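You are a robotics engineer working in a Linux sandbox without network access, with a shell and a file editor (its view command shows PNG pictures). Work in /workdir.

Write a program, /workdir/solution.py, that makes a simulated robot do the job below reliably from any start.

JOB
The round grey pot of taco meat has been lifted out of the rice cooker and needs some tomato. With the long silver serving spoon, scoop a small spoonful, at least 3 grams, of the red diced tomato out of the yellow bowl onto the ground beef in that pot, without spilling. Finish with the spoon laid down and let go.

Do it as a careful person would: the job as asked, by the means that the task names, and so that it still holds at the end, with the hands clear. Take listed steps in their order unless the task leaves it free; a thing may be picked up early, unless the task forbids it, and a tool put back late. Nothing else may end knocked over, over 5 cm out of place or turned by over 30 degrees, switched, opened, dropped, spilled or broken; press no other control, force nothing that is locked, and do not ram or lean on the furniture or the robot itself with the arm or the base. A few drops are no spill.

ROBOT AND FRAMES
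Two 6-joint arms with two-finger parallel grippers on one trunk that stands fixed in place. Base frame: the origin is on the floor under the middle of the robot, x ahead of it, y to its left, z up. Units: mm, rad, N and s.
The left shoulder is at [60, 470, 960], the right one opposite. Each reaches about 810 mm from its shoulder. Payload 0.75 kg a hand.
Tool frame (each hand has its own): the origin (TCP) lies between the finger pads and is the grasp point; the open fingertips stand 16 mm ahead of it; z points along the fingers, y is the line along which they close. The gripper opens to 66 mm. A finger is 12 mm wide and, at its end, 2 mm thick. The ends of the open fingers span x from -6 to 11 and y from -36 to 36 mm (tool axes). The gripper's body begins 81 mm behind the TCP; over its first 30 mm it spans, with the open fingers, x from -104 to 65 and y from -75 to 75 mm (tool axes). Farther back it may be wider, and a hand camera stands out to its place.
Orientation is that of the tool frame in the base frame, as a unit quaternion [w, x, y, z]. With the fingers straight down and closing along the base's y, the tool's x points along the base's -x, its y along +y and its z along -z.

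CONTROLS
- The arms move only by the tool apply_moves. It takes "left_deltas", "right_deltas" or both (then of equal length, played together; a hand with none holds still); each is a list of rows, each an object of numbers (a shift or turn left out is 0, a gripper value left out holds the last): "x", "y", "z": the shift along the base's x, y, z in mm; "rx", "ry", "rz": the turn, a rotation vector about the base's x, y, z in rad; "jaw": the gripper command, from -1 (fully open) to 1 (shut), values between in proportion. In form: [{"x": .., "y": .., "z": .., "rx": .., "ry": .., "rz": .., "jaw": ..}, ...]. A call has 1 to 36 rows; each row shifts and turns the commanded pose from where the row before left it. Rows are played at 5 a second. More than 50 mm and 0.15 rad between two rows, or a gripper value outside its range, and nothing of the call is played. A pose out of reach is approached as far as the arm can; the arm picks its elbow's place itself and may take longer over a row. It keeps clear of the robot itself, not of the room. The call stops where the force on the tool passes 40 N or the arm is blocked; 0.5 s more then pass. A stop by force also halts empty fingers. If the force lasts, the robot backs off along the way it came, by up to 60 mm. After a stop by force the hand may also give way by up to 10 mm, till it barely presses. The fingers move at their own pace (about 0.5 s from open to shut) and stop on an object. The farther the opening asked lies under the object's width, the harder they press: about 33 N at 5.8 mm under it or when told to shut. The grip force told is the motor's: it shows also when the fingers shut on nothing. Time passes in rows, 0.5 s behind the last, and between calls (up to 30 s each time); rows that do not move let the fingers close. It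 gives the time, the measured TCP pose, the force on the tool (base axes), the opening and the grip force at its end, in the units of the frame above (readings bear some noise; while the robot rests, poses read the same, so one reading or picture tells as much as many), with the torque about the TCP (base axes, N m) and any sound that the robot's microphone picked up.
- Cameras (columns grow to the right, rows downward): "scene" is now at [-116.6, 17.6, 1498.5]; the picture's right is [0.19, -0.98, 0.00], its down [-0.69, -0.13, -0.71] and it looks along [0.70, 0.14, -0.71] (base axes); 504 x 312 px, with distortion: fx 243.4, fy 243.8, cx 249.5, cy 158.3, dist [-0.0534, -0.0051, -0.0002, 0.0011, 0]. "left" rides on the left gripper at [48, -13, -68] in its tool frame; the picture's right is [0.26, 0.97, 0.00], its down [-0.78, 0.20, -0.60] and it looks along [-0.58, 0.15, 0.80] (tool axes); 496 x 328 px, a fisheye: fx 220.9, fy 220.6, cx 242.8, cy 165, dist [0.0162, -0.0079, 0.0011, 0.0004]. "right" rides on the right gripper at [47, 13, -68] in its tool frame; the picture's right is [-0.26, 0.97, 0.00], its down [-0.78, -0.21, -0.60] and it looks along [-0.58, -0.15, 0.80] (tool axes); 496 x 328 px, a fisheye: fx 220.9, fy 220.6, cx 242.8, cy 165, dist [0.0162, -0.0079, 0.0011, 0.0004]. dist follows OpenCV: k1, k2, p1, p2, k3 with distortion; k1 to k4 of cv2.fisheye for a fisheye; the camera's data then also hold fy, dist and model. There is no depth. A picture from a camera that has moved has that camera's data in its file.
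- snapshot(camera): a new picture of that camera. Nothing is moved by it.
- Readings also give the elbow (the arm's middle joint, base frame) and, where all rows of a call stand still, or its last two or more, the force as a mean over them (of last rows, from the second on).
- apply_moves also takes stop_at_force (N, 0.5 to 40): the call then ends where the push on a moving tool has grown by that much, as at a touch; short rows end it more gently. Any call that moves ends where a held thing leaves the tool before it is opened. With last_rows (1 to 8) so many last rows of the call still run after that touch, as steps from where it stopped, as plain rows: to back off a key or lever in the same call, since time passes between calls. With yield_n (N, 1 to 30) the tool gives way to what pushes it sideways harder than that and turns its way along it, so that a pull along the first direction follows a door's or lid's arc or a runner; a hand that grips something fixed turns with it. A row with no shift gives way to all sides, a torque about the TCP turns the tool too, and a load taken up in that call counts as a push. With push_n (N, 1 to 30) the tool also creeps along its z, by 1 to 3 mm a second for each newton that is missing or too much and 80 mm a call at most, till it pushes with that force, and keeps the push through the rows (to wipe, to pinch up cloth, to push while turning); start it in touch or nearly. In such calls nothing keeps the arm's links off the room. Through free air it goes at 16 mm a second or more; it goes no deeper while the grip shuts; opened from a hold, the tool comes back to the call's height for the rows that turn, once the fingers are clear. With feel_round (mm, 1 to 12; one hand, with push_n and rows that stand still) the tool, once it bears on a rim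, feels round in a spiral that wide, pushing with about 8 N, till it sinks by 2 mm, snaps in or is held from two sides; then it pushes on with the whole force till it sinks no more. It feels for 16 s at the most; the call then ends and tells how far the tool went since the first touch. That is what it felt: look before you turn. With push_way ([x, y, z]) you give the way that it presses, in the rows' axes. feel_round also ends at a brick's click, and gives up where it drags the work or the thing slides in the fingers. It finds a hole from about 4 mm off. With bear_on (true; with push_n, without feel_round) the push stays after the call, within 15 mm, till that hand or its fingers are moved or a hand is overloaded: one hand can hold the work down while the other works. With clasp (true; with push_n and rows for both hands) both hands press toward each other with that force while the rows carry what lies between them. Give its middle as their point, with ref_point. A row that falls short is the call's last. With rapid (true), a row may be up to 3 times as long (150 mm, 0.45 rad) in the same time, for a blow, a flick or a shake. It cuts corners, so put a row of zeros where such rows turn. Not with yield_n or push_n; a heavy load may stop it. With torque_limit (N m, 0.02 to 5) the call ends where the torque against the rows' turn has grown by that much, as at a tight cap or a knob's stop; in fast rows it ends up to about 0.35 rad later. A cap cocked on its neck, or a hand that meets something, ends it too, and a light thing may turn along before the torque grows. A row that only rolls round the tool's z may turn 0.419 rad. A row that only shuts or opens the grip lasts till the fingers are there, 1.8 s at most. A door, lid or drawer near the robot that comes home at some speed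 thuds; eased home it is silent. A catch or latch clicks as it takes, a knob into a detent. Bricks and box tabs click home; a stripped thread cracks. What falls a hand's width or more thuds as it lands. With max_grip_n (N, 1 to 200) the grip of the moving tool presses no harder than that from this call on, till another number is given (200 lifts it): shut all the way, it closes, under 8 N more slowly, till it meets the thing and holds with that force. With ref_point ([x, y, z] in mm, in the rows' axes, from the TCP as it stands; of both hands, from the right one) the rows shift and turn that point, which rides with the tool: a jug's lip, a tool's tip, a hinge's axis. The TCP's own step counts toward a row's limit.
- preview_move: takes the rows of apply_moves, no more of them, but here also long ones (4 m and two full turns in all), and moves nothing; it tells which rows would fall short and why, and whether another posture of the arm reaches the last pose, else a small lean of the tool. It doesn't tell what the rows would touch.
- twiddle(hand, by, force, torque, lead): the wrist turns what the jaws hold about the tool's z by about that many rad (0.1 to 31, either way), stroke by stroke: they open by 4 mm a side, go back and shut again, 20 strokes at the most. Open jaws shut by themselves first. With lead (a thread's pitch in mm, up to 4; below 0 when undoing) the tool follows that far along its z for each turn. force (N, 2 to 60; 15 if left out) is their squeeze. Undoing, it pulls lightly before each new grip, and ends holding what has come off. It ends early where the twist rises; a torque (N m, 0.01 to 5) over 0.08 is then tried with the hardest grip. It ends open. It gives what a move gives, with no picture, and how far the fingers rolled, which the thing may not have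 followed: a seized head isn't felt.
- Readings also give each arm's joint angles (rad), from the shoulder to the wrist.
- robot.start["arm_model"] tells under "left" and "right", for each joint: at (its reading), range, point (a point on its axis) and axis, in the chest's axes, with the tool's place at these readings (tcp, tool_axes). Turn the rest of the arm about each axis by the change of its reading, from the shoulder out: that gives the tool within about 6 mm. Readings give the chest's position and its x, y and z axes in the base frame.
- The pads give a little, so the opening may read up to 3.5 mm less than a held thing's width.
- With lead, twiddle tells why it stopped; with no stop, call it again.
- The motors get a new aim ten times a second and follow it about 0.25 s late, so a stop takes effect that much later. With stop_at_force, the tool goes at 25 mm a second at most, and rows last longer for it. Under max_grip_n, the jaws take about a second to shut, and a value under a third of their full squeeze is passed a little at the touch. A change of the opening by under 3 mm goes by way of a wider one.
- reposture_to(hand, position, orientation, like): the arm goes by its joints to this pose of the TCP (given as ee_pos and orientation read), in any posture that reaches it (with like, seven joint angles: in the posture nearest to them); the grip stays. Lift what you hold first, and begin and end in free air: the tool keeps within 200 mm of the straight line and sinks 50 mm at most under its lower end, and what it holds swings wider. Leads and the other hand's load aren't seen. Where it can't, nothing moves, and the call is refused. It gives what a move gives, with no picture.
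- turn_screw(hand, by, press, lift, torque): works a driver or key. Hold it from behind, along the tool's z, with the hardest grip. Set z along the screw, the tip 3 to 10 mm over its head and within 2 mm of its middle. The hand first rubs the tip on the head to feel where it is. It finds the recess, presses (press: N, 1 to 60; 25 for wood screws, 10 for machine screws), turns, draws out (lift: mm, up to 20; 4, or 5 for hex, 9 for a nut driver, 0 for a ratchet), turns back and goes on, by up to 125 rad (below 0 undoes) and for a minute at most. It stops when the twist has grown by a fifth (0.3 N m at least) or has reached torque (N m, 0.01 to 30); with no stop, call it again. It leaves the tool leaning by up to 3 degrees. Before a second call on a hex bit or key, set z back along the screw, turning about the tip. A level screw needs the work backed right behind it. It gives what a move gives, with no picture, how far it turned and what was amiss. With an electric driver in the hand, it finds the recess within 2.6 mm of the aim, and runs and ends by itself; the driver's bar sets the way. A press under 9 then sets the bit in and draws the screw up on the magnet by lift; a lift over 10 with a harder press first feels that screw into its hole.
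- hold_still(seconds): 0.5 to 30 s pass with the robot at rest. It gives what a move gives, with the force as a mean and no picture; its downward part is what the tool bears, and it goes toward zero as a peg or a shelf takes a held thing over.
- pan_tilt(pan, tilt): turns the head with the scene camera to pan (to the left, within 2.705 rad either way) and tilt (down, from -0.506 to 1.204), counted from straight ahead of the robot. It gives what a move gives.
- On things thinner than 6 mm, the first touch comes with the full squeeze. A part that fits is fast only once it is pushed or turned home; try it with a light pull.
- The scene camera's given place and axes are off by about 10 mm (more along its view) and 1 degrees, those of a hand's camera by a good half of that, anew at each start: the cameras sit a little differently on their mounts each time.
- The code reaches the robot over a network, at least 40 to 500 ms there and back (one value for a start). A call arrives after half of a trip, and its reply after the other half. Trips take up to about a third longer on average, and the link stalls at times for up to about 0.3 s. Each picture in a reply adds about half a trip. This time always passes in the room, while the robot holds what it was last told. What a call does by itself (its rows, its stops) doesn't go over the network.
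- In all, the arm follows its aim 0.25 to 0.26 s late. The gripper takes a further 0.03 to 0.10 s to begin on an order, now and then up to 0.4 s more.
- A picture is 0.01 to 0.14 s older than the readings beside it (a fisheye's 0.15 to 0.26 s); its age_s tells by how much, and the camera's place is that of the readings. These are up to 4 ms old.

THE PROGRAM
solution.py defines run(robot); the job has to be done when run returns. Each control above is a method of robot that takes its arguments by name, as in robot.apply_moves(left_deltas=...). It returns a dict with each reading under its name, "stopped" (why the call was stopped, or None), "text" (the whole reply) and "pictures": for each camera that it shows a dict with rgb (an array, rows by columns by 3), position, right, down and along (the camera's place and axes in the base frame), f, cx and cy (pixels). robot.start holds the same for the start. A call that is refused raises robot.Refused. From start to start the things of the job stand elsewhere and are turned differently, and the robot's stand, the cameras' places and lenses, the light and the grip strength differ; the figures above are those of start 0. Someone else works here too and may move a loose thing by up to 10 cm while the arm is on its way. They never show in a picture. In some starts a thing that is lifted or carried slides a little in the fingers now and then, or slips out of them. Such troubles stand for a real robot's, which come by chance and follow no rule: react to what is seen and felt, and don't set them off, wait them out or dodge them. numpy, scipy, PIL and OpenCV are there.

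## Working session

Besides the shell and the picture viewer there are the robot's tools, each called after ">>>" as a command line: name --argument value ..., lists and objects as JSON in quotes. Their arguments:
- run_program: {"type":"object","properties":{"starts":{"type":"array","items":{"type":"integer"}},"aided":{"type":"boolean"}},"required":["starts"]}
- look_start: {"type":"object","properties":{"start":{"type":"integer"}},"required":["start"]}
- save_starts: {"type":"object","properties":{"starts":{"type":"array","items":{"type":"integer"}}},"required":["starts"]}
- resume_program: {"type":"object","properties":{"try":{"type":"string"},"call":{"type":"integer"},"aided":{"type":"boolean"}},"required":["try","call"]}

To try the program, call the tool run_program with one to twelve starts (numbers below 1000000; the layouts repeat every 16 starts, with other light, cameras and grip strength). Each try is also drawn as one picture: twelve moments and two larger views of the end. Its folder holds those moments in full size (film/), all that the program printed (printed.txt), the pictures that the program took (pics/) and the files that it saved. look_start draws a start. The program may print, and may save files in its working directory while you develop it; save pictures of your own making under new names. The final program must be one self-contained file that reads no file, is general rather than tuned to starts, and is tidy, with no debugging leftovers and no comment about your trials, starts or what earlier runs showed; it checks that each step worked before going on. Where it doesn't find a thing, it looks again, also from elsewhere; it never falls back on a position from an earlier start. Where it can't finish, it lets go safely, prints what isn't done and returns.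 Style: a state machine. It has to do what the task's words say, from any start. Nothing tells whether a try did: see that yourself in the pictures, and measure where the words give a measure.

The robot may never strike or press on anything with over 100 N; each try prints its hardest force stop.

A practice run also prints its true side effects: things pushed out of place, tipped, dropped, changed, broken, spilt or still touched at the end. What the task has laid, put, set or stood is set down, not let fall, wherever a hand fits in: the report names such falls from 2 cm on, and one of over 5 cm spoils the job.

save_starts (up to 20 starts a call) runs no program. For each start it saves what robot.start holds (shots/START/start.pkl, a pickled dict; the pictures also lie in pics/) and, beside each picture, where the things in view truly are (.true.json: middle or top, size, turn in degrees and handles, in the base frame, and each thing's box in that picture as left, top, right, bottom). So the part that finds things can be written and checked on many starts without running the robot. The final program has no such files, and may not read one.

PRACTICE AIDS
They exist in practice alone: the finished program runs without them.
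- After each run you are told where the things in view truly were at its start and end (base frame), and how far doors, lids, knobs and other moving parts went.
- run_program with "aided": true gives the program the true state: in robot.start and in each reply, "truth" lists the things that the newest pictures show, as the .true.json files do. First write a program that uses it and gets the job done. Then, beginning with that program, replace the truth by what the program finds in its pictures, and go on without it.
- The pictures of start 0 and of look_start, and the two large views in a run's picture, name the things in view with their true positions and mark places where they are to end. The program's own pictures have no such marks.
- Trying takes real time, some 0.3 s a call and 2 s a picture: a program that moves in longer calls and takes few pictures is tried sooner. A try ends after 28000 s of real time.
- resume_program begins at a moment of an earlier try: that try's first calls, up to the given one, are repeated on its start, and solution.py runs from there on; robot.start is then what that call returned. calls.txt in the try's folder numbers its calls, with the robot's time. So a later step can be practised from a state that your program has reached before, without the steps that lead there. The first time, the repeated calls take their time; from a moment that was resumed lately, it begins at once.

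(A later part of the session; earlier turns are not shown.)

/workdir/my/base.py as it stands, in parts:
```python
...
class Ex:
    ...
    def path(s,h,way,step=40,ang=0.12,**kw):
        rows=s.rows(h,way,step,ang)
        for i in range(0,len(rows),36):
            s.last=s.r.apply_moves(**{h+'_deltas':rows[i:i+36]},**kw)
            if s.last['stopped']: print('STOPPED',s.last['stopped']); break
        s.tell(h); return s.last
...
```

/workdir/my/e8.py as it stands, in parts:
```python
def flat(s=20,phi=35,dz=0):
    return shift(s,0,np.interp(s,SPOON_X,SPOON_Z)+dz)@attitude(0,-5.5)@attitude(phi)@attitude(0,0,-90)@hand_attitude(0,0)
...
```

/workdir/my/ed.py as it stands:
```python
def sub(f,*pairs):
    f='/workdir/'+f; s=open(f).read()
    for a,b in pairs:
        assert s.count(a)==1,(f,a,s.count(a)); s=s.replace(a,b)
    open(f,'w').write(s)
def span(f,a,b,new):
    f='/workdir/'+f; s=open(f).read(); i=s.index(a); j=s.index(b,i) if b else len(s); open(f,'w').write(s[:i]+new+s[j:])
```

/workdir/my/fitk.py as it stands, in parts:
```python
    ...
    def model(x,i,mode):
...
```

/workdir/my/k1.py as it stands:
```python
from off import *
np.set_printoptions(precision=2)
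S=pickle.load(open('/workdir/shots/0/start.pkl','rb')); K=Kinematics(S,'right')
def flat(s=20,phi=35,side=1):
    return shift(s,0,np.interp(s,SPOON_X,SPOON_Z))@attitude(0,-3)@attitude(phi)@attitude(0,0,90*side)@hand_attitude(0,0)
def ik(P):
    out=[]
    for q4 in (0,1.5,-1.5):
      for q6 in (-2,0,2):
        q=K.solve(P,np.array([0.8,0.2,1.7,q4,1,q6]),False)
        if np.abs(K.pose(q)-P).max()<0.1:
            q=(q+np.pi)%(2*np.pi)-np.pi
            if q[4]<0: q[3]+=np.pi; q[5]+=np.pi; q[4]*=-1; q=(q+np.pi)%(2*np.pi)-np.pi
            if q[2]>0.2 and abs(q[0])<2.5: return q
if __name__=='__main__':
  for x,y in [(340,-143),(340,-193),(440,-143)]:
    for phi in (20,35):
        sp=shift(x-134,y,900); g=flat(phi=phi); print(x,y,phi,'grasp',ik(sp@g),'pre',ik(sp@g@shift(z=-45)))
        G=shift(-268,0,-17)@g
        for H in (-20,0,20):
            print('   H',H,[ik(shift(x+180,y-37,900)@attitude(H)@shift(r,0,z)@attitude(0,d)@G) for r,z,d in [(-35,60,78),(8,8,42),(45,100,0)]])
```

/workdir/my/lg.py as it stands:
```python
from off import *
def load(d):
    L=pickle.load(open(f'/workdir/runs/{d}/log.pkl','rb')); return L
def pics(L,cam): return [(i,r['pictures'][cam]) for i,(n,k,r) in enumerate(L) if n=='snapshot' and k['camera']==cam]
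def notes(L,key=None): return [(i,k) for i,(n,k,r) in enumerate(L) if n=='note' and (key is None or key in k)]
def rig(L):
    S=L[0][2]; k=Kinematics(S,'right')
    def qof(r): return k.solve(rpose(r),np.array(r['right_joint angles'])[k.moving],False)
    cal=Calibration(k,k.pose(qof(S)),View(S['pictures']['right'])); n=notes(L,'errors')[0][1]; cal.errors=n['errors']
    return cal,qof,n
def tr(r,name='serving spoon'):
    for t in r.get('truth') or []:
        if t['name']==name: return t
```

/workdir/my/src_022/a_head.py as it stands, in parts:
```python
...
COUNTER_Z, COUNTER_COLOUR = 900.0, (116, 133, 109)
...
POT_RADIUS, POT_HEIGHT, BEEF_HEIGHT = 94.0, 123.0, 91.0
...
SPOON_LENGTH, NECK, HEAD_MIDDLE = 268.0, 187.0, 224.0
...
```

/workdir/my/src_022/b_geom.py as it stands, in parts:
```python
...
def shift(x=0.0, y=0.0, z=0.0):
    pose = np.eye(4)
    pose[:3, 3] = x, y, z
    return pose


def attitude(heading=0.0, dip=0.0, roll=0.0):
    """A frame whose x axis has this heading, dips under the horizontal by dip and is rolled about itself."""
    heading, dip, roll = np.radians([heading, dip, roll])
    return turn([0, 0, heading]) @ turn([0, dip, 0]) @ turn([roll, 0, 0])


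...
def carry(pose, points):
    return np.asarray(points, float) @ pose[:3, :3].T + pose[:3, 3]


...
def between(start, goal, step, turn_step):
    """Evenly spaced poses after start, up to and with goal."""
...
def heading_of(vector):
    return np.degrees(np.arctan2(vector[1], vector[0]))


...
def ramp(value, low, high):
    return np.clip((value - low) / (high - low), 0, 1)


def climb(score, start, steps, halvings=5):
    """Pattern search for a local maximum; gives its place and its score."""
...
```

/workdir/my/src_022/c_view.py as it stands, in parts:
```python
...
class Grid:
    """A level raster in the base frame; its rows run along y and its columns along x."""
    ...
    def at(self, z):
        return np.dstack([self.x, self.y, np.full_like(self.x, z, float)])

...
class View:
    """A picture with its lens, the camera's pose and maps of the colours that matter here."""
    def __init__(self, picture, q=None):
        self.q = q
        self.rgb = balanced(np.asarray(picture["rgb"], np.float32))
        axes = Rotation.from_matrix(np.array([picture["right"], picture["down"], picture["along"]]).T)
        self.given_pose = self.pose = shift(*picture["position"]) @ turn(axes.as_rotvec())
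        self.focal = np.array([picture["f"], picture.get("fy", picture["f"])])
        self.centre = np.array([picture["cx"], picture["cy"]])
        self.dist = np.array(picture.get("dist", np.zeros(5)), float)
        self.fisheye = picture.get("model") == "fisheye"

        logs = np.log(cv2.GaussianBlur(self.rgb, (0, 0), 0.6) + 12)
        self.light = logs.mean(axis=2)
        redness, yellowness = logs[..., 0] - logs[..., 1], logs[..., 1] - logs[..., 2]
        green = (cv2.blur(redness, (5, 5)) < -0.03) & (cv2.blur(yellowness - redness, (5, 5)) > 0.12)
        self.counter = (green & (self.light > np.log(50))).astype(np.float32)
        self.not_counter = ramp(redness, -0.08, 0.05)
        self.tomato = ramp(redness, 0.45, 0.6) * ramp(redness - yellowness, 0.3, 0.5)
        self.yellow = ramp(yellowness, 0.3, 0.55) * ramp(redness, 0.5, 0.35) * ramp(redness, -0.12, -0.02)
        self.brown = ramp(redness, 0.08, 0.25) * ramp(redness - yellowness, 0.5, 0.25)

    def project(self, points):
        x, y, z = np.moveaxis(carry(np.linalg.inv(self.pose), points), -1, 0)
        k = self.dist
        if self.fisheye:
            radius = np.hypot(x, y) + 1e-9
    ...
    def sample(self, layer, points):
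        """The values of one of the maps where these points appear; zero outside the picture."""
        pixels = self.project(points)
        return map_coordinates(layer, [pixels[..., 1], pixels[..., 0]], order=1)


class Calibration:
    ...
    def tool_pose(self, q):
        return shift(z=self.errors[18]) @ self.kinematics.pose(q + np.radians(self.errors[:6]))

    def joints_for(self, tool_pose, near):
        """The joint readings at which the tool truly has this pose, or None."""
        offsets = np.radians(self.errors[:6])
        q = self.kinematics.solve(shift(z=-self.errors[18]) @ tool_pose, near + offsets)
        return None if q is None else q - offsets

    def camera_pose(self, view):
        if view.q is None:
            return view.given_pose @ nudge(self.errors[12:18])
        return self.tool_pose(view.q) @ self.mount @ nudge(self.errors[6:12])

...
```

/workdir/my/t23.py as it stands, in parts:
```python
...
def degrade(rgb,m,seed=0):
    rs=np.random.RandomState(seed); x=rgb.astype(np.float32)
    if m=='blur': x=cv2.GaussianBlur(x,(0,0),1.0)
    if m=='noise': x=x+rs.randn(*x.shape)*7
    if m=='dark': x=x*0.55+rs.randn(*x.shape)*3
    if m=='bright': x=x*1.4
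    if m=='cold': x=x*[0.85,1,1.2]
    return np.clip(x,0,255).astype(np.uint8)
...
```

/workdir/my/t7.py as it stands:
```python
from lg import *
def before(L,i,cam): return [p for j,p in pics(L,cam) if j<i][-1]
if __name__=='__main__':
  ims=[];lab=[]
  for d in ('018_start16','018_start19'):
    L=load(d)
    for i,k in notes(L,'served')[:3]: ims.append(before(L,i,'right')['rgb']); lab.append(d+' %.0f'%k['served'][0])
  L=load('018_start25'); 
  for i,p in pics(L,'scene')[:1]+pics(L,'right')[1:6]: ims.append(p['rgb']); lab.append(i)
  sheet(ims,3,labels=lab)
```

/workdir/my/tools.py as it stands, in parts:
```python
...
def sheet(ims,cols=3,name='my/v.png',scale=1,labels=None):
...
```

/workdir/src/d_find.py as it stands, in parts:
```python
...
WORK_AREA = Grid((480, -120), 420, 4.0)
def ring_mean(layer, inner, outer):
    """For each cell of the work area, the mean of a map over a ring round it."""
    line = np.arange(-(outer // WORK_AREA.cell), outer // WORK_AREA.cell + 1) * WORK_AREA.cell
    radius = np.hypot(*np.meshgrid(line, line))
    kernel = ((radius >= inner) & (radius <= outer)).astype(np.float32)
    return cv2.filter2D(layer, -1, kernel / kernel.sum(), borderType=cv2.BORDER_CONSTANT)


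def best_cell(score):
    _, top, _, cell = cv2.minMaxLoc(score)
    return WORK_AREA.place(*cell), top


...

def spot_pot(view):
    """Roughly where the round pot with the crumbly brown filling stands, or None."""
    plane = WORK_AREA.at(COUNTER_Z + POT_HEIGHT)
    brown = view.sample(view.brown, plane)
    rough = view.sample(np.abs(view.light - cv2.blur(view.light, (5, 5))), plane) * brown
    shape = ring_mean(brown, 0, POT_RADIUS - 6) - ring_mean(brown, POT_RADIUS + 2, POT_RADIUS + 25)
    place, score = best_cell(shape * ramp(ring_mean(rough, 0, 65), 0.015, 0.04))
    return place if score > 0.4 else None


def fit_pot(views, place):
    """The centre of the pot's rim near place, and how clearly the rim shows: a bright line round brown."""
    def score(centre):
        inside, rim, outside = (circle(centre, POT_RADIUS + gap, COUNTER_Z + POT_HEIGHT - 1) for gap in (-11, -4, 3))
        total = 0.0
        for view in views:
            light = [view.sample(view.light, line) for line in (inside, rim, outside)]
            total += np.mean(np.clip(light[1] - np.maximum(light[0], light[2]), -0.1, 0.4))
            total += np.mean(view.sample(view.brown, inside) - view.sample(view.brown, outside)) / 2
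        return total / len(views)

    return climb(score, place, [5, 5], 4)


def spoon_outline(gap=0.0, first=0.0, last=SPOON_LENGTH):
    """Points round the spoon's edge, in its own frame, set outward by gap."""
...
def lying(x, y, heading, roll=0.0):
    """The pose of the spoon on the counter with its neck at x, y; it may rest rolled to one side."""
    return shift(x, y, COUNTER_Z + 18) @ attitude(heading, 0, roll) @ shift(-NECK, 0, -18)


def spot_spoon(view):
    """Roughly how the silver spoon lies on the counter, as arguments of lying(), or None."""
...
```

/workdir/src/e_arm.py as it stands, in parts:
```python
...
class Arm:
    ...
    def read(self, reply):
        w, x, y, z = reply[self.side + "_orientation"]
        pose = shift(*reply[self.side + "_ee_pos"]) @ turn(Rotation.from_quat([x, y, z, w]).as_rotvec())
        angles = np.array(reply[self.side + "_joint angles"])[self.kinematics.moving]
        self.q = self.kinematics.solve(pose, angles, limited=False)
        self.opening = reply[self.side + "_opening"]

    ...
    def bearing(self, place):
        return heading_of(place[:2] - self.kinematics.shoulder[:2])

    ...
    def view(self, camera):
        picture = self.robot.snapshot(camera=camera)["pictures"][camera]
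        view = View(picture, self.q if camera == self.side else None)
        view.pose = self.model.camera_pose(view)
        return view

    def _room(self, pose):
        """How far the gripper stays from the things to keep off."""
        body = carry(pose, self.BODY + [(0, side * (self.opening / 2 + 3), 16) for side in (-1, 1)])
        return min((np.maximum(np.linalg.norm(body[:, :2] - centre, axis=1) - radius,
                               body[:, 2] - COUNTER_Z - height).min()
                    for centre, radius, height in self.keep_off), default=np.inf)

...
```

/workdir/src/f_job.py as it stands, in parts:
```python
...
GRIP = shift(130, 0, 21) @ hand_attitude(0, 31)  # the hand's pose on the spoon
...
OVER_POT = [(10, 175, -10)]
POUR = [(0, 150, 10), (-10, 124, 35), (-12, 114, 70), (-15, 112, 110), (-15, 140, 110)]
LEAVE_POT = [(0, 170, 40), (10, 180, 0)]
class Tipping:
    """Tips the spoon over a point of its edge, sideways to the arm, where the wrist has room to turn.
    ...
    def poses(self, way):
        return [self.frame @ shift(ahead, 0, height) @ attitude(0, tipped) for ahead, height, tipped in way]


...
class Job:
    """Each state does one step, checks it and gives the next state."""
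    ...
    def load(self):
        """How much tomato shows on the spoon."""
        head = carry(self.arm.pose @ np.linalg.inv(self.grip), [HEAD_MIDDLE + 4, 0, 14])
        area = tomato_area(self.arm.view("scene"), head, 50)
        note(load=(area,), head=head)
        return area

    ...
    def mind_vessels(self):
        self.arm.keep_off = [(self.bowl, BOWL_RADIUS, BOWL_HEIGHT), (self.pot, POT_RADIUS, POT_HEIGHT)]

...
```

```bash
cd /workdir/my && cat > t24.py <<'E'
from t23 import *
def maps(view):
    logs=np.log(cv2.GaussianBlur(view.rgb,(0,0),0.6)+12); r=logs[...,0]-logs[...,1]; y=logs[...,1]-logs[...,2]
    grain=np.sqrt(np.abs(cv2.cornerMinEigenVal(view.light,3)))
    grain/=np.median(grain[view.counter>0])
    return r,y,grain
def score_map(view):
    r,y,grain=maps(view)
    plane = WORK_AREA.at(COUNTER_Z + POT_HEIGHT)
    beef=ramp(r,0.15,0.3)*ramp(r,0.7,0.55)*ramp(grain,0.8,1.6)
    brown = view.sample(ramp(r,0.08,0.25), plane)
    shape = ring_mean(brown, 0, POT_RADIUS - 6) - ring_mean(brown, POT_RADIUS + 2, POT_RADIUS + 25)
    cr=ring_mean(view.sample(beef,plane),0,70)
    wall=ramp(r,0.15,0.05)*ramp(view.light,4.65,4.45)
    foot=ring_mean(view.sample(wall,WORK_AREA.at(COUNTER_Z)),0,70)
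    return shape*ramp(cr,0.2,0.55),shape,cr,foot
def one(a):
    s,m=a; v=View(dict(s[1],rgb=degrade(s[1]['rgb'],m))); sc,shape,cr,foot=score_map(v); c=s[2]['inner pot']['centre']
    near=np.hypot(WORK_AREA.x-c[0],WORK_AREA.y-c[1]); k=np.argmax(sc*(near<60)); p=np.array([WORK_AREA.x.flat[k],WORK_AREA.y.flat[k]])
    far=np.hypot(WORK_AREA.x-p[0],WORK_AREA.y-p[1])>110; j=np.argmax(sc*far); p2=np.array([WORK_AREA.x.flat[j],WORK_AREA.y.flat[j]])
    return [x.flat[k] for x in (sc,shape,cr,foot)]+[fit_pot([v],p)[1]]+[x.flat[j] for x in (sc,shape,cr,foot)]+[fit_pot([v],p2)[1]]
if __name__=='__main__':
  np.set_printoptions(precision=2)
  with Pool(4) as P:
    for m in ('none','blur','bright'):
        R=np.array(P.map(one,[(s,m) for s in S]))
        print(m,'sc shape cr foot rim'); print(np.percentile(R[:,:5],[0,5,50],axis=0)); print(np.percentile(R[:,5:],[50,95,100],axis=0))
E
python t24.py
```

```text
none sc shape cr foot rim
[[0.64 0.64 0.55 0.65 0.17]
 [0.7  0.7  0.6  0.66 0.23]
 [0.76 0.76 0.73 0.73 0.3 ]]
[[0.5  0.51 0.55 0.   0.11]
 [0.54 0.54 0.72 0.27 0.15]
 [0.58 0.58 0.74 0.3  0.16]]
blur sc shape cr foot rim
[[0.63 0.64 0.54 0.64 0.14]
 [0.69 0.69 0.58 0.66 0.2 ]
 [0.76 0.76 0.73 0.74 0.25]]
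[[0.53 0.53 0.58 0.   0.1 ]
 [0.56 0.56 0.76 0.26 0.13]
 [0.6  0.6  0.78 0.29 0.14]]
bright sc shape cr foot rim
[[0.59 0.6  0.54 0.65 0.17]
 [0.7  0.7  0.57 0.67 0.23]
 [0.78 0.78 0.68 0.74 0.3 ]]
[[0.29 0.38 0.45 0.01 0.07]
 [0.49 0.49 0.67 0.26 0.16]
 [0.5  0.5  0.68 0.27 0.17]]
```

```bash
cd /workdir && cat > my/e_tmp.py <<'E'
import sys; sys.path.insert(0,'/workdir/my')
from ed import *
sub('src/c_view.py',('''        self.brown = ramp(redness, 0.08, 0.25) * ramp(redness - yellowness, 0.5, 0.25)
''','''        self.brown = ramp(redness, 0.08, 0.25)
        self.dull = ramp(redness, 0.15, 0.05) * ramp(self.light, 4.65, 4.45)
        grain = np.sqrt(np.abs(cv2.cornerMinEigenVal(self.light, 3)))
        grain /= np.average(grain, weights=self.counter + 1e-6)
        self.beef = ramp(redness, 0.15, 0.3) * ramp(redness, 0.7, 0.55) * ramp(grain, 0.8, 1.6)
'''))
span('src/d_find.py','def spot_pot(','def fit_pot(','''def spot_pot(view):
    """Roughly where the round pot stands, or None: a brown disc, crumbly within, on top of a dull grey wall."""
    plane = WORK_AREA.at(COUNTER_Z + POT_HEIGHT)
    brown = view.sample(view.brown, plane)
    shape = ring_mean(brown, 0, POT_RADIUS - 6) - ring_mean(brown, POT_RADIUS + 2, POT_RADIUS + 25)
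    beef = ring_mean(view.sample(view.beef, plane), 0, 70)
    wall = ring_mean(view.sample(view.dull, WORK_AREA.at(COUNTER_Z)), 0, 70)
    place, score = best_cell(shape * ramp(beef, 0.2, 0.5) * ramp(wall, 0.2, 0.55))
    return place if score > 0.4 else None


''')
E
python my/e_tmp.py; cd my; cat > t25.py <<'E'
from t23 import *
import off
def margin(spot,v,c):
    got={}
    old=off.best_cell
    def bc(sc): got['s']=sc if 's' not in got else np.maximum(sc,got['s']); return old(sc)
    off.best_cell=bc; spot(v); off.best_cell=old
    sc=got['s']; near=np.hypot(WORK_AREA.x-c[0],WORK_AREA.y-c[1]); return (sc*(near<60)).max(),(sc*(near>120)).max()
def one(a):
    s,m=a; v=View(dict(s[1],rgb=degrade(s[1]['rgb'],m)))
    return margin(spot_pot,v,s[2]['inner pot']['centre'])+margin(spot_bowl,v,s[2]['tomato bowl']['centre'])
if __name__=='__main__':
  np.set_printoptions(precision=2)
  with Pool(4) as P:
    for m in ('none','blur','noise','dark','bright','cold'):
        R=np.array(P.map(one,[(s,m) for s in S]))
        print(m,'pot',np.percentile(R[:,0],[0,5,50]),np.percentile(R[:,1],[50,95,100]),'bowl',np.percentile(R[:,2],[0,5,25,50]),np.percentile(R[:,3],[50,95,100]))
E
python t25.py
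```

```text
none pot [0.67 0.7  0.76] [0.01 0.1  0.11] bowl [0.   0.   0.48 0.52] [0.   0.16 0.32]
blur pot [0.64 0.69 0.76] [0.01 0.09 0.1 ] bowl [0.   0.   0.45 0.5 ] [0.   0.17 0.33]
noise pot [0.66 0.68 0.74] [0.   0.06 0.07] bowl [0.   0.   0.46 0.5 ] [0.   0.16 0.33]
dark pot [0.66 0.68 0.75] [0.01 0.08 0.09] bowl [0.   0.   0.47 0.51] [0.   0.16 0.32]
bright pot [0.61 0.7  0.78] [0.   0.09 0.1 ] bowl [0.   0.   0.48 0.52] [0.   0.21 0.38]
cold pot [0.67 0.69 0.76] [0.01 0.1  0.11] bowl [0.   0.   0.48 0.52] [0.   0.16 0.32]
```

```bash
cd /workdir/my && python t15.py 023_start17 023_start18 023_start22 023_start26 | cut -c1-900
```

```text
023_start17 
42:52s z22 th-0 p0 x133 z9 o8.8 | 43:56s z156 th-0 p6 x130 z9 o8.5 | 46:62s z167 th1 p9 x122 z7 o8.5 | 53:71s z147 th59 p5 x127 z3 o8.5 | 54:79s z73 th21 p1 x124 z5 o8.5 | 64:98s z162 th-6 p4 x123 z8 o8.5 | 67:106s z186 th27 p7 x122 z3 o8.2 | 75:123s z31 th1 p2 x120 z4 o7.9 | 76:124s z27 th0 p-0 x120 z3 o7.9 | 
023_start18 

75:91s z21 th-0 p2 x131 z11 o9.2 | 76:96s z158 th0 p14 x129 z12 o1.7 | 78:99s z217 th14 p16 x129 z9 o1.7 | 80:104s z41 th1 p1 x129 z10 o2.0 | 81:105s z32 th1 p-4 x129 z9 o1.7 | 
129:162s z21 th-0 p2 x131 z10 o8.9 | 141:189s z67 th11 p4 x130 z9 o8.9 | 161:231s z165 th2 p7 x129 z9 o8.9 | 166:241s z24 th1 p2 x130 z10 o8.9 | 
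209:290s z22 th-0 p0 x130 z10 o8.9 | 210:294s z153 th0 p12 x128 z9 o8.9 | 211:297s z222 th14 p15 x128 z11 o1.7 | 222:311s z38 th1 p1 x129 z11 o2.0 | 223:312s z32 th1 p-3 x128 z10 o1.7 | 226:315s z28 th1 p-5 x129 z13 o2.0 | 
273:370s z22 th0 p1 x130 z9 o8.9 | 286:398s z69 th11 p4 x131 z9 o8.9 | 287:402s z101 th-6 p7 x131 z8 o8.9 | 312:451s z23 th1 p0 x130 z10 o8.9 | 
353:500s z20 th0 p-0 x130 z12 o9.2 | 354:504s z149 th1 p12 x129 z11 o8.9 | 363:518s z154 th59 p6 x131 z12 o1.7 | 365:526s z76 th21 p0 x131 z12 o1.7 | 393:566s z33 th1 p-2 x129 z13 o1.7 | 
441:623s z23 th-0 p2 x131 z8 o9.2 | 460:656s z102 th-5 p5 x132 z8 o9.2 | 479:694s z165 th3 p8 x132 z7 o9.2 | 483:703s z32 th1 p5 x130 z8 o9.2 | 484:704s z24 th1 p-1 x130 z8 o9.2 | 
526:754s z20 th-0 p0 x129 z12 o9.2 | 527:758s z152 th0 p12 x128 z16 o1.7 | 532:768s z40 th1 p4 x129 z14 o1.7 | 533:769s z31 th1 p-2 x128 z13 o1.7 | 534:770s z27 th1 p-5 x128 z14 o1.7 | 
26 hold_still 30.6 serving spoon [ 390. -143.  910.    0.] [416. -92. 911.  10.] [363.5, -166.5, 990.5]
87 apply_moves 111.2 serving spoon [ 416. -110.  920.    2.] [ 416. -113.  911.   -7.] [409.3, -93.6, 921.5]
399 apply_moves 572.0 serving spoon [ 417. -111.  920.    1.] [ 415. -119.  911.   -5.] [409.5, -100.4, 921.4]
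539 apply_moves 774.7 serving spoon [ 415. -109.  920.    2.] [ 413. -114.  911.   -4.] [409.1, -93.6, 921.3]
023_start22 
45:62s z20 th-0 p0 x136 z11 o8.7 | 57:92s z67 th11 p4 x127 z9 o8.7 | 82:147s z23 th1 p1 x136 z11 o8.7 | 

161:257s z20 th0 p1 x141 z12 o8.7 | 162:262s z153 th1 p15 x139 z12 o1.9 | 167:272s z40 th1 p1 x139 z11 o1.9 | 168:274s z31 th1 p-4 x139 z10 o1.9 | 
216:340s z19 th-0 p0 x140 z12 o9.1 | 218:347s z213 th15 p2 x135 z12 o9.1 | 240:396s z186 th27 p6 x134 z5 o9.1 | 249:415s z22 th1 p0 x138 z11 o9.1 | 
114 apply_moves 194.5 serving spoon [ 389. -170.  910.    0.] [ 423. -150.  911.    3.] [384.1, -165.4, 969.9]
173 apply_moves 279.3 serving spoon [ 393. -173.  919.   -8.] [ 393. -176.  911.  -17.] [381.9, -160.4, 916.7]
023_start26 
42:48s z20 th0 p-0 x129 z11 o8.8 | 44:54s z213 th15 p4 x128 z10 o8.7 | 55:76s z67 th11 p1 x124 z8 o8.2 | 56:79s z99 th-5 p5 x121 z8 o8.0 | 68:96s z171 th61 p8 x116 z6 o7.8 | 73:113s z32 th1 p4 x115 z4 o7.8 | 74:114s z27 th1 p-1 x115 z3 o7.8 | 
121:168s z22 th0 p-0 x129 z8 o8.7 | 132:193s z77 th21 p3 x131 z8 o8.8 | 147:223s z167 th3 p5 x131 z7 o8.8 | 148:226s z218 th15 p8 x123 z5 o8.5 | 151:232s z32 th1 p4 x124 z6 o8.5 | 152:233s z25 th1 p-1 x124 z6 o8.3 | 
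196:283s z22 th-0 p0 x128 z9 o8.7 | 197:288s z152 th0 p3 x126 z9 o8.7 | 198:290s z217 th15 p9 x117 z5 o8.0 | 206:301s z148 th59 p5 x115 z5 o7.8 | 208:309s z75 th18 p1 x117 z2 o7.8 | 222:331s z165 th60 p5 x115 z4 o7.7 | 227:348s z31 th1 p1 x113 z-1 o7.7 | 

318:456s z22 th-0 p0 x129 z8 o8.8 | 319:461s z154 th0 p4 x129 z7 o8.8 | 330:483s z74 th19 p-0 x126 z6 o8.5 | 345:513s z168 th2 p6 x123 z4 o8.3 | 346:516s z216 th15 p9 x119 z4 o8.2 | 348:520s z39 th1 p7 x118 z5 o8.2 | 349:522s z29 th1 p-1 x119 z4 o8.2 | 
397:577s z20 th0 p-0 x130 z10 o8.8 | 


208 apply_moves 309.4 tomato bowl [ 568. -181.  926.  -90.] [ 568. -188.  926.  -98.] [547.2, -271.0, 978.3]
210 apply_moves 314.1 tomato bowl [ 569. -188.  926.  -98.] [ 561. -195.  926.  -80.] [569.7, -306.1, 1003.3]
```

```bash
cd /workdir/my; cat > t26.py <<'E'
from t7 import *
for d in sys.argv[1:]:
    L=load(d); cal,qof,n=rig(L)
    for i,(nm,k,r) in enumerate(L):
        if nm=='note' and 'errors' in k: cal.errors=k['errors']; s=k['s']
        if nm=='note' and 'grasp' in k:
            t0=[tr(x[2]) for x in L[:i] if tr(x[2])][-1]
            P=cal.tool_pose(qof(L[i+1][2]))@np.linalg.inv(GRIP)
            print(d[4:],i,'fit roll %.0f'%s[3],'hand roll %.0f'%np.degrees(np.arcsin(P[2,1])),'yawerr %.0f'%(heading_of(P[:3,0])-t0['yaw']),'true tilt',t0['tilt'],'F',L[i+1][2]['right_grip_force'],[(tr(x[2])['tilt'],x[2]['right_opening']) for x in L[i+1:i+3] if tr(x[2]) and 'right_opening' in x[2]],'minopen',min(x[2]['right_opening'] for x in L[i+1:i+14] if 'right_opening' in x[2]),cal.errors[[3,4,5,9,10,11]])
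E
python t26.py 023_start18 023_start22 023_start17 023_start20 023_start21 023_start23 023_start24 023_start26
```

```text
start18 74 fit roll 13 hand roll 12 yawerr -1 true tilt 17 F 23.5 [(17, 9.2), (78, 1.7)] minopen 1.7 [ 3.2 -0.4  0.8  0.   0.3  0.3]
start18 128 fit roll -14 hand roll -14 yawerr -0 true tilt 14 F 23.4 [(13, 8.9), (13, 8.9)] minopen 8.9 [ 3.2 -0.5  0.8  0.2  0.3  0.3]
start18 208 fit roll -2 hand roll -3 yawerr -0 true tilt 0 F 23.5 [(2, 8.9), (22, 8.9)] minopen 1.7 [ 3.2 -0.5  0.8 -0.1  0.4  0.3]
start18 272 fit roll -14 hand roll -14 yawerr 1 true tilt 14 F 23.1 [(13, 8.9), (13, 8.9)] minopen 8.9 [ 3.2 -0.5  0.8  0.1  0.4  0.3]
start18 352 fit roll -3 hand roll -3 yawerr 0 true tilt 3 F 22.6 [(3, 9.2), (18, 8.9)] minopen 1.7 [ 3.2 -0.3  0.8  0.   0.3  0.3]
start18 440 fit roll -15 hand roll -15 yawerr 0 true tilt 14 F 22.5 [(13, 9.2), (13, 9.2)] minopen 9.2 [ 3.3 -0.5  0.8  0.   0.3  0.3]
start18 525 fit roll 2 hand roll 1 yawerr -0 true tilt 0 F 23.0 [(1, 9.2), (88, 1.7)] minopen 1.7 [ 3.2 -0.3  0.8 -0.   0.3  0.3]
start22 44 fit roll 2 hand roll 2 yawerr 1 true tilt 0 F 20.2 [(1, 8.7), (0, 8.7)] minopen 8.7 [ 1.1  0.7  3.  -0.   0.1  0.4]
start22 160 fit roll 2 hand roll 2 yawerr -1 true tilt 17 F 19.6 [(16, 8.7), (88, 1.9)] minopen 1.9 [ 1.   1.   3.2 -0.1  0.2  0.5]
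start22 215 fit roll -10 hand roll -10 yawerr 0 true tilt 9 F 20.5 [(7, 9.1), (8, 9.1)] minopen 9.1 [ 1.   0.9  3.1 -0.   0.2  0.5]
start17 41 fit roll 2 hand roll 1 yawerr 1 true tilt 0 F 32.9 [(1, 8.8), (7, 8.5)] minopen 8.5 [ 2.9  0.3  2.  -0.1  0.1  0.3]
start20 42 fit roll 1 hand roll 1 yawerr 1 true tilt 0 F 33.2 [(2, 8.4), (2, 8.4)] minopen 8.4 [-2.9  0.7 -1.2 -0.6 -0.1 -0.2]
start20 132 fit roll -1 hand roll -1 yawerr -0 true tilt 0 F 0.0 [(0, 29.6), (0, 29.6)] minopen 29.6 [-2.8  1.  -1.3 -0.7 -0.1 -0.2]
start20 145 fit roll -1 hand roll -1 yawerr -0 true tilt 0 F 33.4 [(1, 8.8), (1, 8.8)] minopen 8.8 [-2.8  1.  -1.3 -0.7 -0.1 -0.2]
start21 42 fit roll -0 hand roll -1 yawerr 0 true tilt 0 F 29.5 [(4, 8.8), (4, 8.8)] minopen 8.8 [-3.5  0.5  0.8 -0.8 -0.2 -0.1]
start23 41 fit roll 0 hand roll 1 yawerr 1 true tilt 0 F 33.1 [(2, 8.9), (3, 8.7)] minopen 8.6 [-0.6 -0.2 -0.9 -0.3  0.2  0.1]
start24 41 fit roll 0 hand roll 0 yawerr 2 true tilt 0 F 33.1 [(3, 8.9), (3, 8.9)] minopen 8.9 [ 0.8 -0.6 -2.5 -0.5  0.4  0.1]
start26 41 fit roll 1 hand roll 1 yawerr 1 true tilt 0 F 33.3 [(3, 8.8), (3, 8.8)] minopen 8.2 [-2.2 -0.7 -0.6 -0.1  0.1  0.1]
start26 120 fit roll 2 hand roll 2 yawerr 1 true tilt 1 F 32.7 [(3, 8.7), (3, 8.7)] minopen 8.7 [-2.2 -1.  -0.7 -0.   0.1 -0. ]
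start26 195 fit roll 4 hand roll 4 yawerr 1 true tilt 2 F 33.4 [(4, 8.7), (6, 8.7)] minopen 7.7 [-2.2 -0.8 -0.6 -0.1  0.1  0. ]
start26 317 fit roll 5 hand roll 5 yawerr 1 true tilt 3 F 33.4 [(5, 8.8), (7, 8.8)] minopen 8.5 [-2.2 -0.8 -0.5 -0.1  0.1  0.1]
start26 396 fit roll 1 hand roll 1 yawerr 1 true tilt 1 F 33.0 [(1, 8.8), (6, 0.0)] minopen 0.0 [-2.2 -0.9 -0.5 -0.1  0.2  0.1]
```

```bash
cd /workdir/my && cat > t27.py <<'E'
from t7 import *
L=load('023_start18')
for i,k in notes(L,'errors'):
    P=lying(*k['s']); away=carry(P,[268,0,0])[:2]-k['b']; away*=10/np.linalg.norm(away); o=carry(P,spoon_outline())[:,:2]+away
    print(i,k['s'],'room pot %.0f bowl %.0f'%(np.linalg.norm(o-k['p'],axis=1).min()-94,np.linalg.norm(o-k['b'],axis=1).min()-57))
class R: pass
L=load('023_start26'); r=R(); r.start=L[0][2]; J=Job(r); n=notes(L,'errors')[0][1]; J.arm.model.errors=n['errors']; J.bowl,J.pot=n['b'],n['p']; J.mind_vessels()
i=notes(L,'load')[0][0]; J.arm.read([x[2] for x in L[:i] if x[0]=='apply_moves'][-1]); J.grip=GRIP@attitude(0,-2); A=J.arm
print(A.q,A.kinematics.low,A.kinematics.high,A.kinematics.shoulder,np.linalg.norm(J.pot-A.kinematics.shoulder[:2]))
for sk,sh in [(55,0),(65, 0), (75, 0), (80, 20), (80, 40)]:
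  for sp in (0,12):
    T=Tipping(J.pot,A.bearing(J.pot),sk,sh-sp); hold=T.edge@J.grip; q=A.q; pose=A.pose@np.linalg.inv(hold); out=[]
    for w,wp in enumerate(T.poses(OVER_POT+POUR+LEAVE_POT)):
        b=9;ro=99;el=9
        for pose in between(pose,wp,35,7):
            q2=A.model.joints_for(pose@hold,q)
            if q2 is None: b=-9; break
            q=q2; b=min(b,q[4]); ro=min(ro,A._room(pose@hold)); el=min(el,q[2])
        out.append(f'{b:.2f}/{ro:.0f}/{el:.1f}')
    print(sk,sh,sp,*out)
E
python t27.py; cat k5.py
```

```text
28 [ 448.2 -142.     0.     0.4] room pot 67 bowl 9
60 [472.5 -84.    9.5  12.8] room pot -6 bowl 43
115 [ 472.2 -115.    -6.8  -13.9] room pot 39 bowl 4
193 [473.5 -84.    9.   -2.2] room pot -6 bowl 41
259 [ 472.  -115.5   -6.9  -14.2] room pot 40 bowl 4
339 [472.5 -85.2   9.   -3.4] room pot -4 bowl 39
427 [ 471.2 -119.    -6.   -15. ] room pot 42 bowl 5
512 [472.2 -82.   10.    1.5] room pot -8 bowl 41
[-0.   0.6  1.2  1.3  1.5 -1.7] [-3.  -1.7  0.4 -3.  -1.8 -3. ] [3.  1.2 3.  3.  2.1 3. ] [  59.9 -470.   960. ] 988.1922181438184
55 0 0 -9.00/72/0.6 -9.00/99/9.0 -9.00/99/9.0 -9.00/99/9.0 -9.00/99/9.0 -9.00/99/9.0 -9.00/99/9.0 -9.00/99/9.0
55 0 12 -9.00/72/0.6 -9.00/99/9.0 -9.00/99/9.0 -9.00/99/9.0 -9.00/99/9.0 -9.00/99/9.0 -9.00/99/9.0 -9.00/99/9.0
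65 0 0 -9.00/72/0.5 -9.00/99/9.0 -9.00/99/9.0 -9.00/99/9.0 -9.00/99/9.0 -9.00/99/9.0 -9.00/99/9.0 -9.00/99/9.0
65 0 12 -9.00/73/0.5 -9.00/99/9.0 -9.00/99/9.0 -9.00/99/9.0 -9.00/99/9.0 -9.00/99/9.0 -9.00/99/9.0 -9.00/99/9.0
75 0 0 -9.00/68/0.5 -9.00/99/9.0 -9.00/99/9.0 -9.00/99/9.0 -9.00/99/9.0 -9.00/99/9.0 -9.00/99/9.0 -9.00/99/9.0
75 0 12 -9.00/68/0.7 -9.00/99/9.0 -9.00/99/9.0 -9.00/99/9.0 -9.00/99/9.0 -9.00/99/9.0 -9.00/99/9.0 -9.00/99/9.0
80 20 0 -9.00/69/0.5 -9.00/99/9.0 -9.00/99/9.0 -9.00/99/9.0 -9.00/99/9.0 -9.00/99/9.0 -9.00/99/9.0 -9.00/99/9.0
80 20 12 -9.00/69/0.7 -9.00/99/9.0 -9.00/99/9.0 -9.00/99/9.0 -9.00/99/9.0 -9.00/99/9.0 -9.00/99/9.0 -9.00/99/9.0
80 40 0 -9.00/70/0.5 -9.00/99/9.0 -9.00/99/9.0 -9.00/99/9.0 -9.00/99/9.0 -9.00/99/9.0 -9.00/99/9.0 -9.00/99/9.0
80 40 12 -9.00/70/0.7 -9.00/99/9.0 -9.00/99/9.0 -9.00/99/9.0 -9.00/99/9.0 -9.00/99/9.0 -9.00/99/9.0 -9.00/99/9.0
from k1 import *
class Rb: start=S
R=Arm(Rb,'right'); R.opening=9
LAY=[]
for s in range(16):
    T={}
    for c in ('scene','left','right'): T.update({t['name']:t for t in json.load(open(f'/workdir/shots/{s}/pics/000_{c}.true.json'))['things']})
    LAY.append([np.array(T[n]['centre'][:2]) for n in ('serving spoon','tomato bowl','inner pot')])
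def test(c,psi,path,near=0,pitch=-2):
    t=Tipping(c,R.bearing(c),psi,near); hold=t.edge@GRIP@attitude(0,pitch); P=t.poses(path); q=ik(P[0]@hold)
    if q is None: return 'none'
    ko=R.keep_off; R.keep_off=[]; Q=R.plan(P,hold=hold,start=q); R.keep_off=ko
    if Q is None: return 'none'
    Q=np.array(Q); return 'el%.2f w%.2f-%.2f room%.0f'%(Q[:,2].min(),Q[:,4].min(),Q[:,4].max(),min(R._room(K.pose(q)) for q in Q))
if __name__=='__main__':
    for s,b,p in LAY:
        R.keep_off=[(p,POT_RADIUS,POT_HEIGHT),(b,BOWL_RADIUS,BOWL_HEIGHT)]
        SC=HOVER+DIP+ENTRY+STROKE+RAISE+LEVEL; PO=OVER_POT+POUR+LEAVE_POT
        print(b,p,'| scoop',test(b,30,SC,-12),test(b,20,SC,-12),'| pour',test(p,65,PO,-12),'|',test(p,75,PO,-12))
```

```bash
cd /workdir/my && cat > t28.py <<'E'
from t7 import *
from multiprocessing import Pool
def surveys(d):
    L=load(d); cal,qof,n=rig(L); V=[]; T=None
    for i,(nm,kw,r) in enumerate(L):
        if 'right_joint angles' in r and nm!='snapshot': q=qof(r)
        T=tr(r) or T
        if nm=='snapshot':
            if kw['camera']=='scene': V=[]; sc=r['pictures']['scene']
            elif kw['camera']=='right': V.append((r['pictures']['right'],q))
        if nm=='note' and 'errors' in kw:
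            cal.errors=kw['errors']; W=[View(sc)]+[View(*v) for v in V]
            for v in W: v.pose=cal.camera_pose(v)
            yield i,W,kw,T
def lying2(x, y, heading, roll=0.0, pitch=0.0):
    return shift(x, y, COUNTER_Z + 18) @ attitude(heading) @ shift(HEAD_MIDDLE-NECK) @ attitude(0,pitch,roll) @ shift(-HEAD_MIDDLE, 0, -18)
def fit2(views,guess,last=268):
    inside, outside = spoon_outline(-2.0,last=last), spoon_outline(2.0,last=last)
    def score(place):
        pose = lying2(*place)
        return np.mean([view.sample(view.not_counter, carry(pose, inside)) - view.sample(view.not_counter, carry(pose, outside)) for view in views])
    return [climb(score,[*guess[:3],r,0],[4,4,2,4,2]) for r in (-14,0,14)]
def one(d):
    out=[]
    for i,W,kw,T in surveys(d):
        g=spot_spoon(W[0])
        out.append(f"{d[4:]}:{i} tilt {T['tilt']} z{T['centre'][2]-900:.0f} old {kw['s'][3]:.0f} "+' || '.join(' '.join('(%.0f %.1f %.3f)'%(*p[3:],c) for p,c in fit2(Vs,g)) for Vs in (W[3:],W[2:])))
    return '\n'.join(out)
if __name__=='__main__':
    with Pool(4) as P: print(*P.map(one,['021_start19']+[os.path.basename(d) for d in sorted(glob.glob('/workdir/runs/023*'))]),sep='\n')
E
python t28.py
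```

```text
multiprocessing.pool.RemoteTraceback: 
"""
Traceback (most recent call last):
  File "/workdir/my/t28.py", line 27, in one
    out.append(f"{d[4:]}:{i} tilt {T['tilt']} z{T['centre'][2]-900:.0f} old {kw['s'][3]:.0f} "+' || '.join(' '.join('(%.0f %.1f %.3f)'%(*p[3:],c) for p,c in fit2(Vs,g)) for Vs in (W[3:],W[2:])))
                                                                             ~~~~~~~^^^
IndexError: index 3 is out of bounds for axis 0 with size 3
"""

The above exception was the direct cause of the following exception:

Traceback (most recent call last):
  File "/workdir/my/t28.py", line 30, in <module>
    with Pool(4) as P: print(*P.map(one,['021_start19']+[os.path.basename(d) for d in sorted(glob.glob('/workdir/runs/023*'))]),sep='\n')
                              ~~~~~^^^^^^^^^^^^^^^^^^^^^^^^^^^^^^^^^^^^^^^^^^^^^^^^^^^^^^^^^^^^^^^^^^^^^^^^^^^^^^^^^^^^^^^^^^^^
IndexError: index 3 is out of bounds for axis 0 with size 3
```

```bash
cd /workdir/my && sed -i "s/\['021_start19'\]+//" t28.py && python t28.py 2>&1 | tail -40
```

```text
start17:28 tilt 0 z10 old 2 (0 -0.8 0.494) (0 -0.8 0.494) (0 -0.8 0.494) || (2 -0.2 0.490) (2 -0.2 0.490) (2 -0.2 0.490)
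start18:28 tilt 17 z11 old 0 (-12 0.8 0.261) (0 -0.4 0.322) (0 -0.4 0.322) || (-2 -0.2 0.336) (2 -0.4 0.354) (2 -0.4 0.354)
start18:60 tilt 17 z11 old 13 (0 0.8 0.394) (13 0.4 0.489) (13 0.4 0.489) || (-4 0.4 0.367) (14 0.4 0.489) (14 0.4 0.489)
start18:115 tilt 14 z11 old -14 (-15 0.4 0.462) (-13 0.4 0.462) (5 1.4 0.320) || (-14 0.8 0.449) (-10 0.9 0.445) (5 1.1 0.305)
start18:193 tilt 0 z11 old -2 (-0 0.5 0.468) (-0 0.5 0.468) (4 -0.4 0.378) || (-0 0.2 0.480) (-0 0.2 0.480) (5 0.5 0.483)
start18:259 tilt 14 z11 old -14 (-13 0.5 0.459) (-12 0.5 0.457) (5 1.1 0.313) || (-14 0.8 0.453) (-12 0.9 0.448) (-12 0.9 0.448)
start18:339 tilt 3 z11 old -3 (-3 0.5 0.458) (-1 0.4 0.458) (7 0.5 0.456) || (-1 0.5 0.475) (-1 0.5 0.475) (7 0.5 0.475)
start18:427 tilt 14 z11 old -15 (-14 0.5 0.449) (-14 0.5 0.449) (-8 0.4 0.430) || (-14 0.5 0.438) (-14 0.5 0.438) (-7 0.5 0.420)
start18:512 tilt 0 z11 old 2 (-8 0.8 0.463) (-2 0.8 0.469) (-4 0.6 0.469) || (-6 0.4 0.462) (1 0.4 0.469) (5 0.0 0.404)
start20:28 tilt 0 z10 old 1 (-0 0.0 0.420) (0 1.0 0.413) (1 -1.5 0.423) || (2 0.2 0.417) (2 0.2 0.417) (2 0.2 0.417)
start20:116 tilt 0 z10 old -1 (-2 -0.6 0.430) (-2 -0.6 0.430) (-2 -0.6 0.430) || (-1 0.0 0.424) (-1 0.0 0.424) (-1 0.0 0.424)
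start21:28 tilt 0 z10 old -0 (-5 -0.1 0.437) (-0 -0.5 0.455) (0 -1.0 0.455) || (-4 -0.2 0.431) (2 -0.2 0.450) (2 -0.2 0.450)
start22:28 tilt 0 z10 old 2 (0 -0.2 0.423) (2 -2.2 0.430) (2 -2.2 0.430) || (3 -0.5 0.423) (3 -0.5 0.423) (3 -0.5 0.423)
start22:112 tilt 0 z10 old 0 (-8 -0.2 0.388) (-1 -0.5 0.407) (-1 -0.5 0.407) || (0 -0.5 0.404) (1 -0.5 0.404) (1 -0.5 0.404)
start22:147 tilt 17 z11 old 2 (-1 0.5 0.456) (-1 0.5 0.456) (7 -0.2 0.473) || (4 0.2 0.450) (4 0.2 0.450) (8 0.2 0.454)
start22:201 tilt 9 z11 old -10 (-12 -0.1 0.371) (-10 -0.1 0.371) (-10 -0.1 0.371) || (-9 0.1 0.370) (-8 0.0 0.369) (-8 0.0 0.369)
start23:28 tilt 0 z10 old 0 (0 -0.6 0.495) (0 -0.6 0.495) (0 -0.6 0.495) || (1 -0.6 0.494) (1 -0.6 0.494) (2 -0.6 0.495)
start24:28 tilt 0 z10 old 0 (1 -0.5 0.480) (1 -0.5 0.480) (1 -0.5 0.480) || (1 -0.6 0.466) (1 -0.6 0.466) (2 -0.6 0.467)
start26:28 tilt 0 z10 old 1 (2 -1.0 0.407) (1 -0.5 0.406) (0 0.8 0.390) || (3 -0.5 0.412) (3 -0.5 0.412) (3 -0.5 0.412)
start26:107 tilt 1 z9 old 2 (-1 -0.1 0.443) (1 -0.5 0.448) (1 -0.5 0.448) || (2 -0.5 0.434) (2 -0.5 0.435) (2 -0.5 0.435)
start26:182 tilt 2 z10 old 4 (-12 -0.9 0.405) (2 -0.6 0.480) (4 -1.0 0.489) || (-7 -0.8 0.408) (3 -0.5 0.469) (5 -0.8 0.474)
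start26:263 tilt 3 z9 old 5 (4 -0.8 0.489) (5 -0.5 0.489) (5 -0.5 0.489) || (5 -0.9 0.471) (5 -0.9 0.471) (5 -0.9 0.471)
start26:303 tilt 3 z9 old 5 (4 -1.0 0.495) (4 -1.0 0.495) (4 -1.0 0.495) || (5 -1.0 0.474) (5 -1.0 0.474) (5 -1.0 0.474)
start26:383 tilt 1 z9 old 1 (2 -0.5 0.499) (2 -0.5 0.499) (2 -0.5 0.499) || (3 -0.5 0.477) (3 -0.5 0.477) (3 -0.5 0.477)
start26:427 tilt 6 z3 old -0 (-3 -5.6 0.362) (-3 -5.6 0.362) (-3 -5.6 0.362) || (-3 -5.0 0.353) (-3 -5.0 0.353) (-3 -5.0 0.353)
start26:457 tilt 6 z3 old -3 (-4 -6.0 0.359) (-4 -5.2 0.358) (-4 -6.0 0.359) || (-3 -5.0 0.349) (-3 -5.0 0.349) (-3 -5.0 0.349)
```

```bash
cd /workdir/my && cat > t29.py <<'E'
from t7 import *
for d in sys.argv[1:]:
  L=load(d); cal,qof,n=rig(L); ref=None; print('\n'+d[4:],end=' ')
  for i,(nm,k,r) in enumerate(L):
    t=tr(r)
    if nm=='note' and 'errors' in k: cal.errors=k['errors']; ref=None
    if nm in('apply_moves','hold_still') and t and 5<r['right_opening']<14:
        P=cal.tool_pose(qof(r)); g=P@np.linalg.inv(GRIP); G=np.linalg.inv(g); c=carry(G,t['centre']); o=r['right_opening']
        if ref is None: ref=(c,o); last=None; print('\n   ',o,end=': ')
        if o!=last: print(f"{r['time_s']:.0f}s {o-ref[1]:.1f}>{c[0]-ref[0][0]:.0f},{c[2]-ref[0][2]:.0f}",end=' | '); last=o
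E
python t29.py 022_start16 022_start19 022_start25 023_start17 023_start20 023_start21 023_start22 023_start23 023_start24 023_start26
```

```text
start16 
    8.4: 47s 0.0>0,0 | 81s 0.2>3,0 | 84s 0.0>2,-1 | 86s 0.2>3,-1 | 109s 0.0>0,2 | 
start19 
    8.8: 57s 0.0>0,0 | 90s 0.2>-16,-5 | 96s 0.0>-19,-0 | 
start25 
    8.5: 58s 0.0>0,0 | 
start17 
    8.8: 52s 0.0>0,0 | 56s -0.3>-3,0 | 106s -0.6>-11,-6 | 116s -0.7>-14,-4 | 120s -0.9>-14,-3 | 
start20 
    8.4: 45s 0.0>0,0 | 
    8.8: 187s 0.0>0,0 | 
start21 
    8.8: 54s 0.0>0,0 | 
start22 
    8.7: 62s 0.0>0,0 | 
    8.7: 257s 0.0>0,0 | 
    9.1: 340s 0.0>0,0 | 
start23 
    8.9: 53s 0.0>0,0 | 58s -0.2>1,-0 | 70s -0.3>2,-0 | 80s -0.2>0,-1 | 118s -0.3>0,-3 | 
start24 
    8.9: 50s 0.0>0,0 | 
start26 
    8.8: 48s 0.0>0,0 | 54s -0.1>-1,-1 | 63s -0.6>-6,-1 | 79s -0.8>-8,-3 | 96s -1.0>-13,-4 | 
    8.7: 168s 0.0>0,0 | 185s 0.1>2,2 | 226s -0.2>-6,-3 | 233s -0.4>-5,-2 | 
    8.7: 283s 0.0>0,0 | 290s -0.7>-10,-4 | 299s -1.0>-13,-3 | 301s -0.9>-12,-5 | 331s -1.0>-12,-5 | 345s -1.2>-15,-7 | 347s -1.0>-15,-8 | 352s -0.9>-15,-7 | 
    8.8: 456s 0.0>0,0 | 472s -0.3>-4,-1 | 492s -0.1>-3,-3 | 505s -0.3>-4,-1 | 513s -0.5>-7,-4 | 516s -0.6>-10,-4 | 
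    8.8: 577s 0.0>0,0 | 
```

```bash
cd /workdir/my && cat > t30.py <<'E'
from t7 import *
ims=[];lab=[]
for d in sys.argv[1:]:
    L=load(d); cal,qof,n=rig(L); n=notes(L,'errors')[-1][1]; cal.errors=n['errors']
    big=[(i,k) for i,k in notes(L,'load') if k['load'][0]>100]
    row=[]
    if big:
        i,k=big[-1]; v=View(before(L,i,'scene')); v.pose=cal.camera_pose(v); u,w=v.project(k['head']).astype(int)
        row.append(cv2.resize(before(L,i,'scene')['rgb'][w-16:w+64,u-45:u+35],(300,300),interpolation=cv2.INTER_CUBIC))
    t='%s %s'%(d[4:],[int(k['load'][0]) for i,k in big])
    for i,k in notes(L,'served')[-1:]:
        q=qof([x[2] for x in L[:i] if x[0]=='hold_still'][-1]); v=View(before(L,i,'right'),q); v.pose=cal.camera_pose(v)
        for c,r,z in ((n['p'],100,996),):
            P=Grid(c,r,2*r/299).at(z); row.append(np.dstack([v.sample(v.rgb[...,j],P) for j in range(3)]).clip(0,255).astype(np.uint8).transpose(1,0,2)[::-1,::-1])
        t+=' served %d'%sum(k['served'])
    p=pics(L,'scene')[-1][1]; v=View(p); v.pose=cal.camera_pose(v); u,w=v.project(np.r_[n['b'],920]).astype(int)
    row.append(cv2.resize(p['rgb'][w-30:w+70,u-40:u+26],(198,300),interpolation=cv2.INTER_CUBIC))
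    ims.append(np.hstack(row)); lab.append(t)
sheet(ims,2,labels=lab)
E
python t30.py 023_start17 023_start20 023_start21 023_start22 023_start23 023_start24
```

```text
(no output)
```

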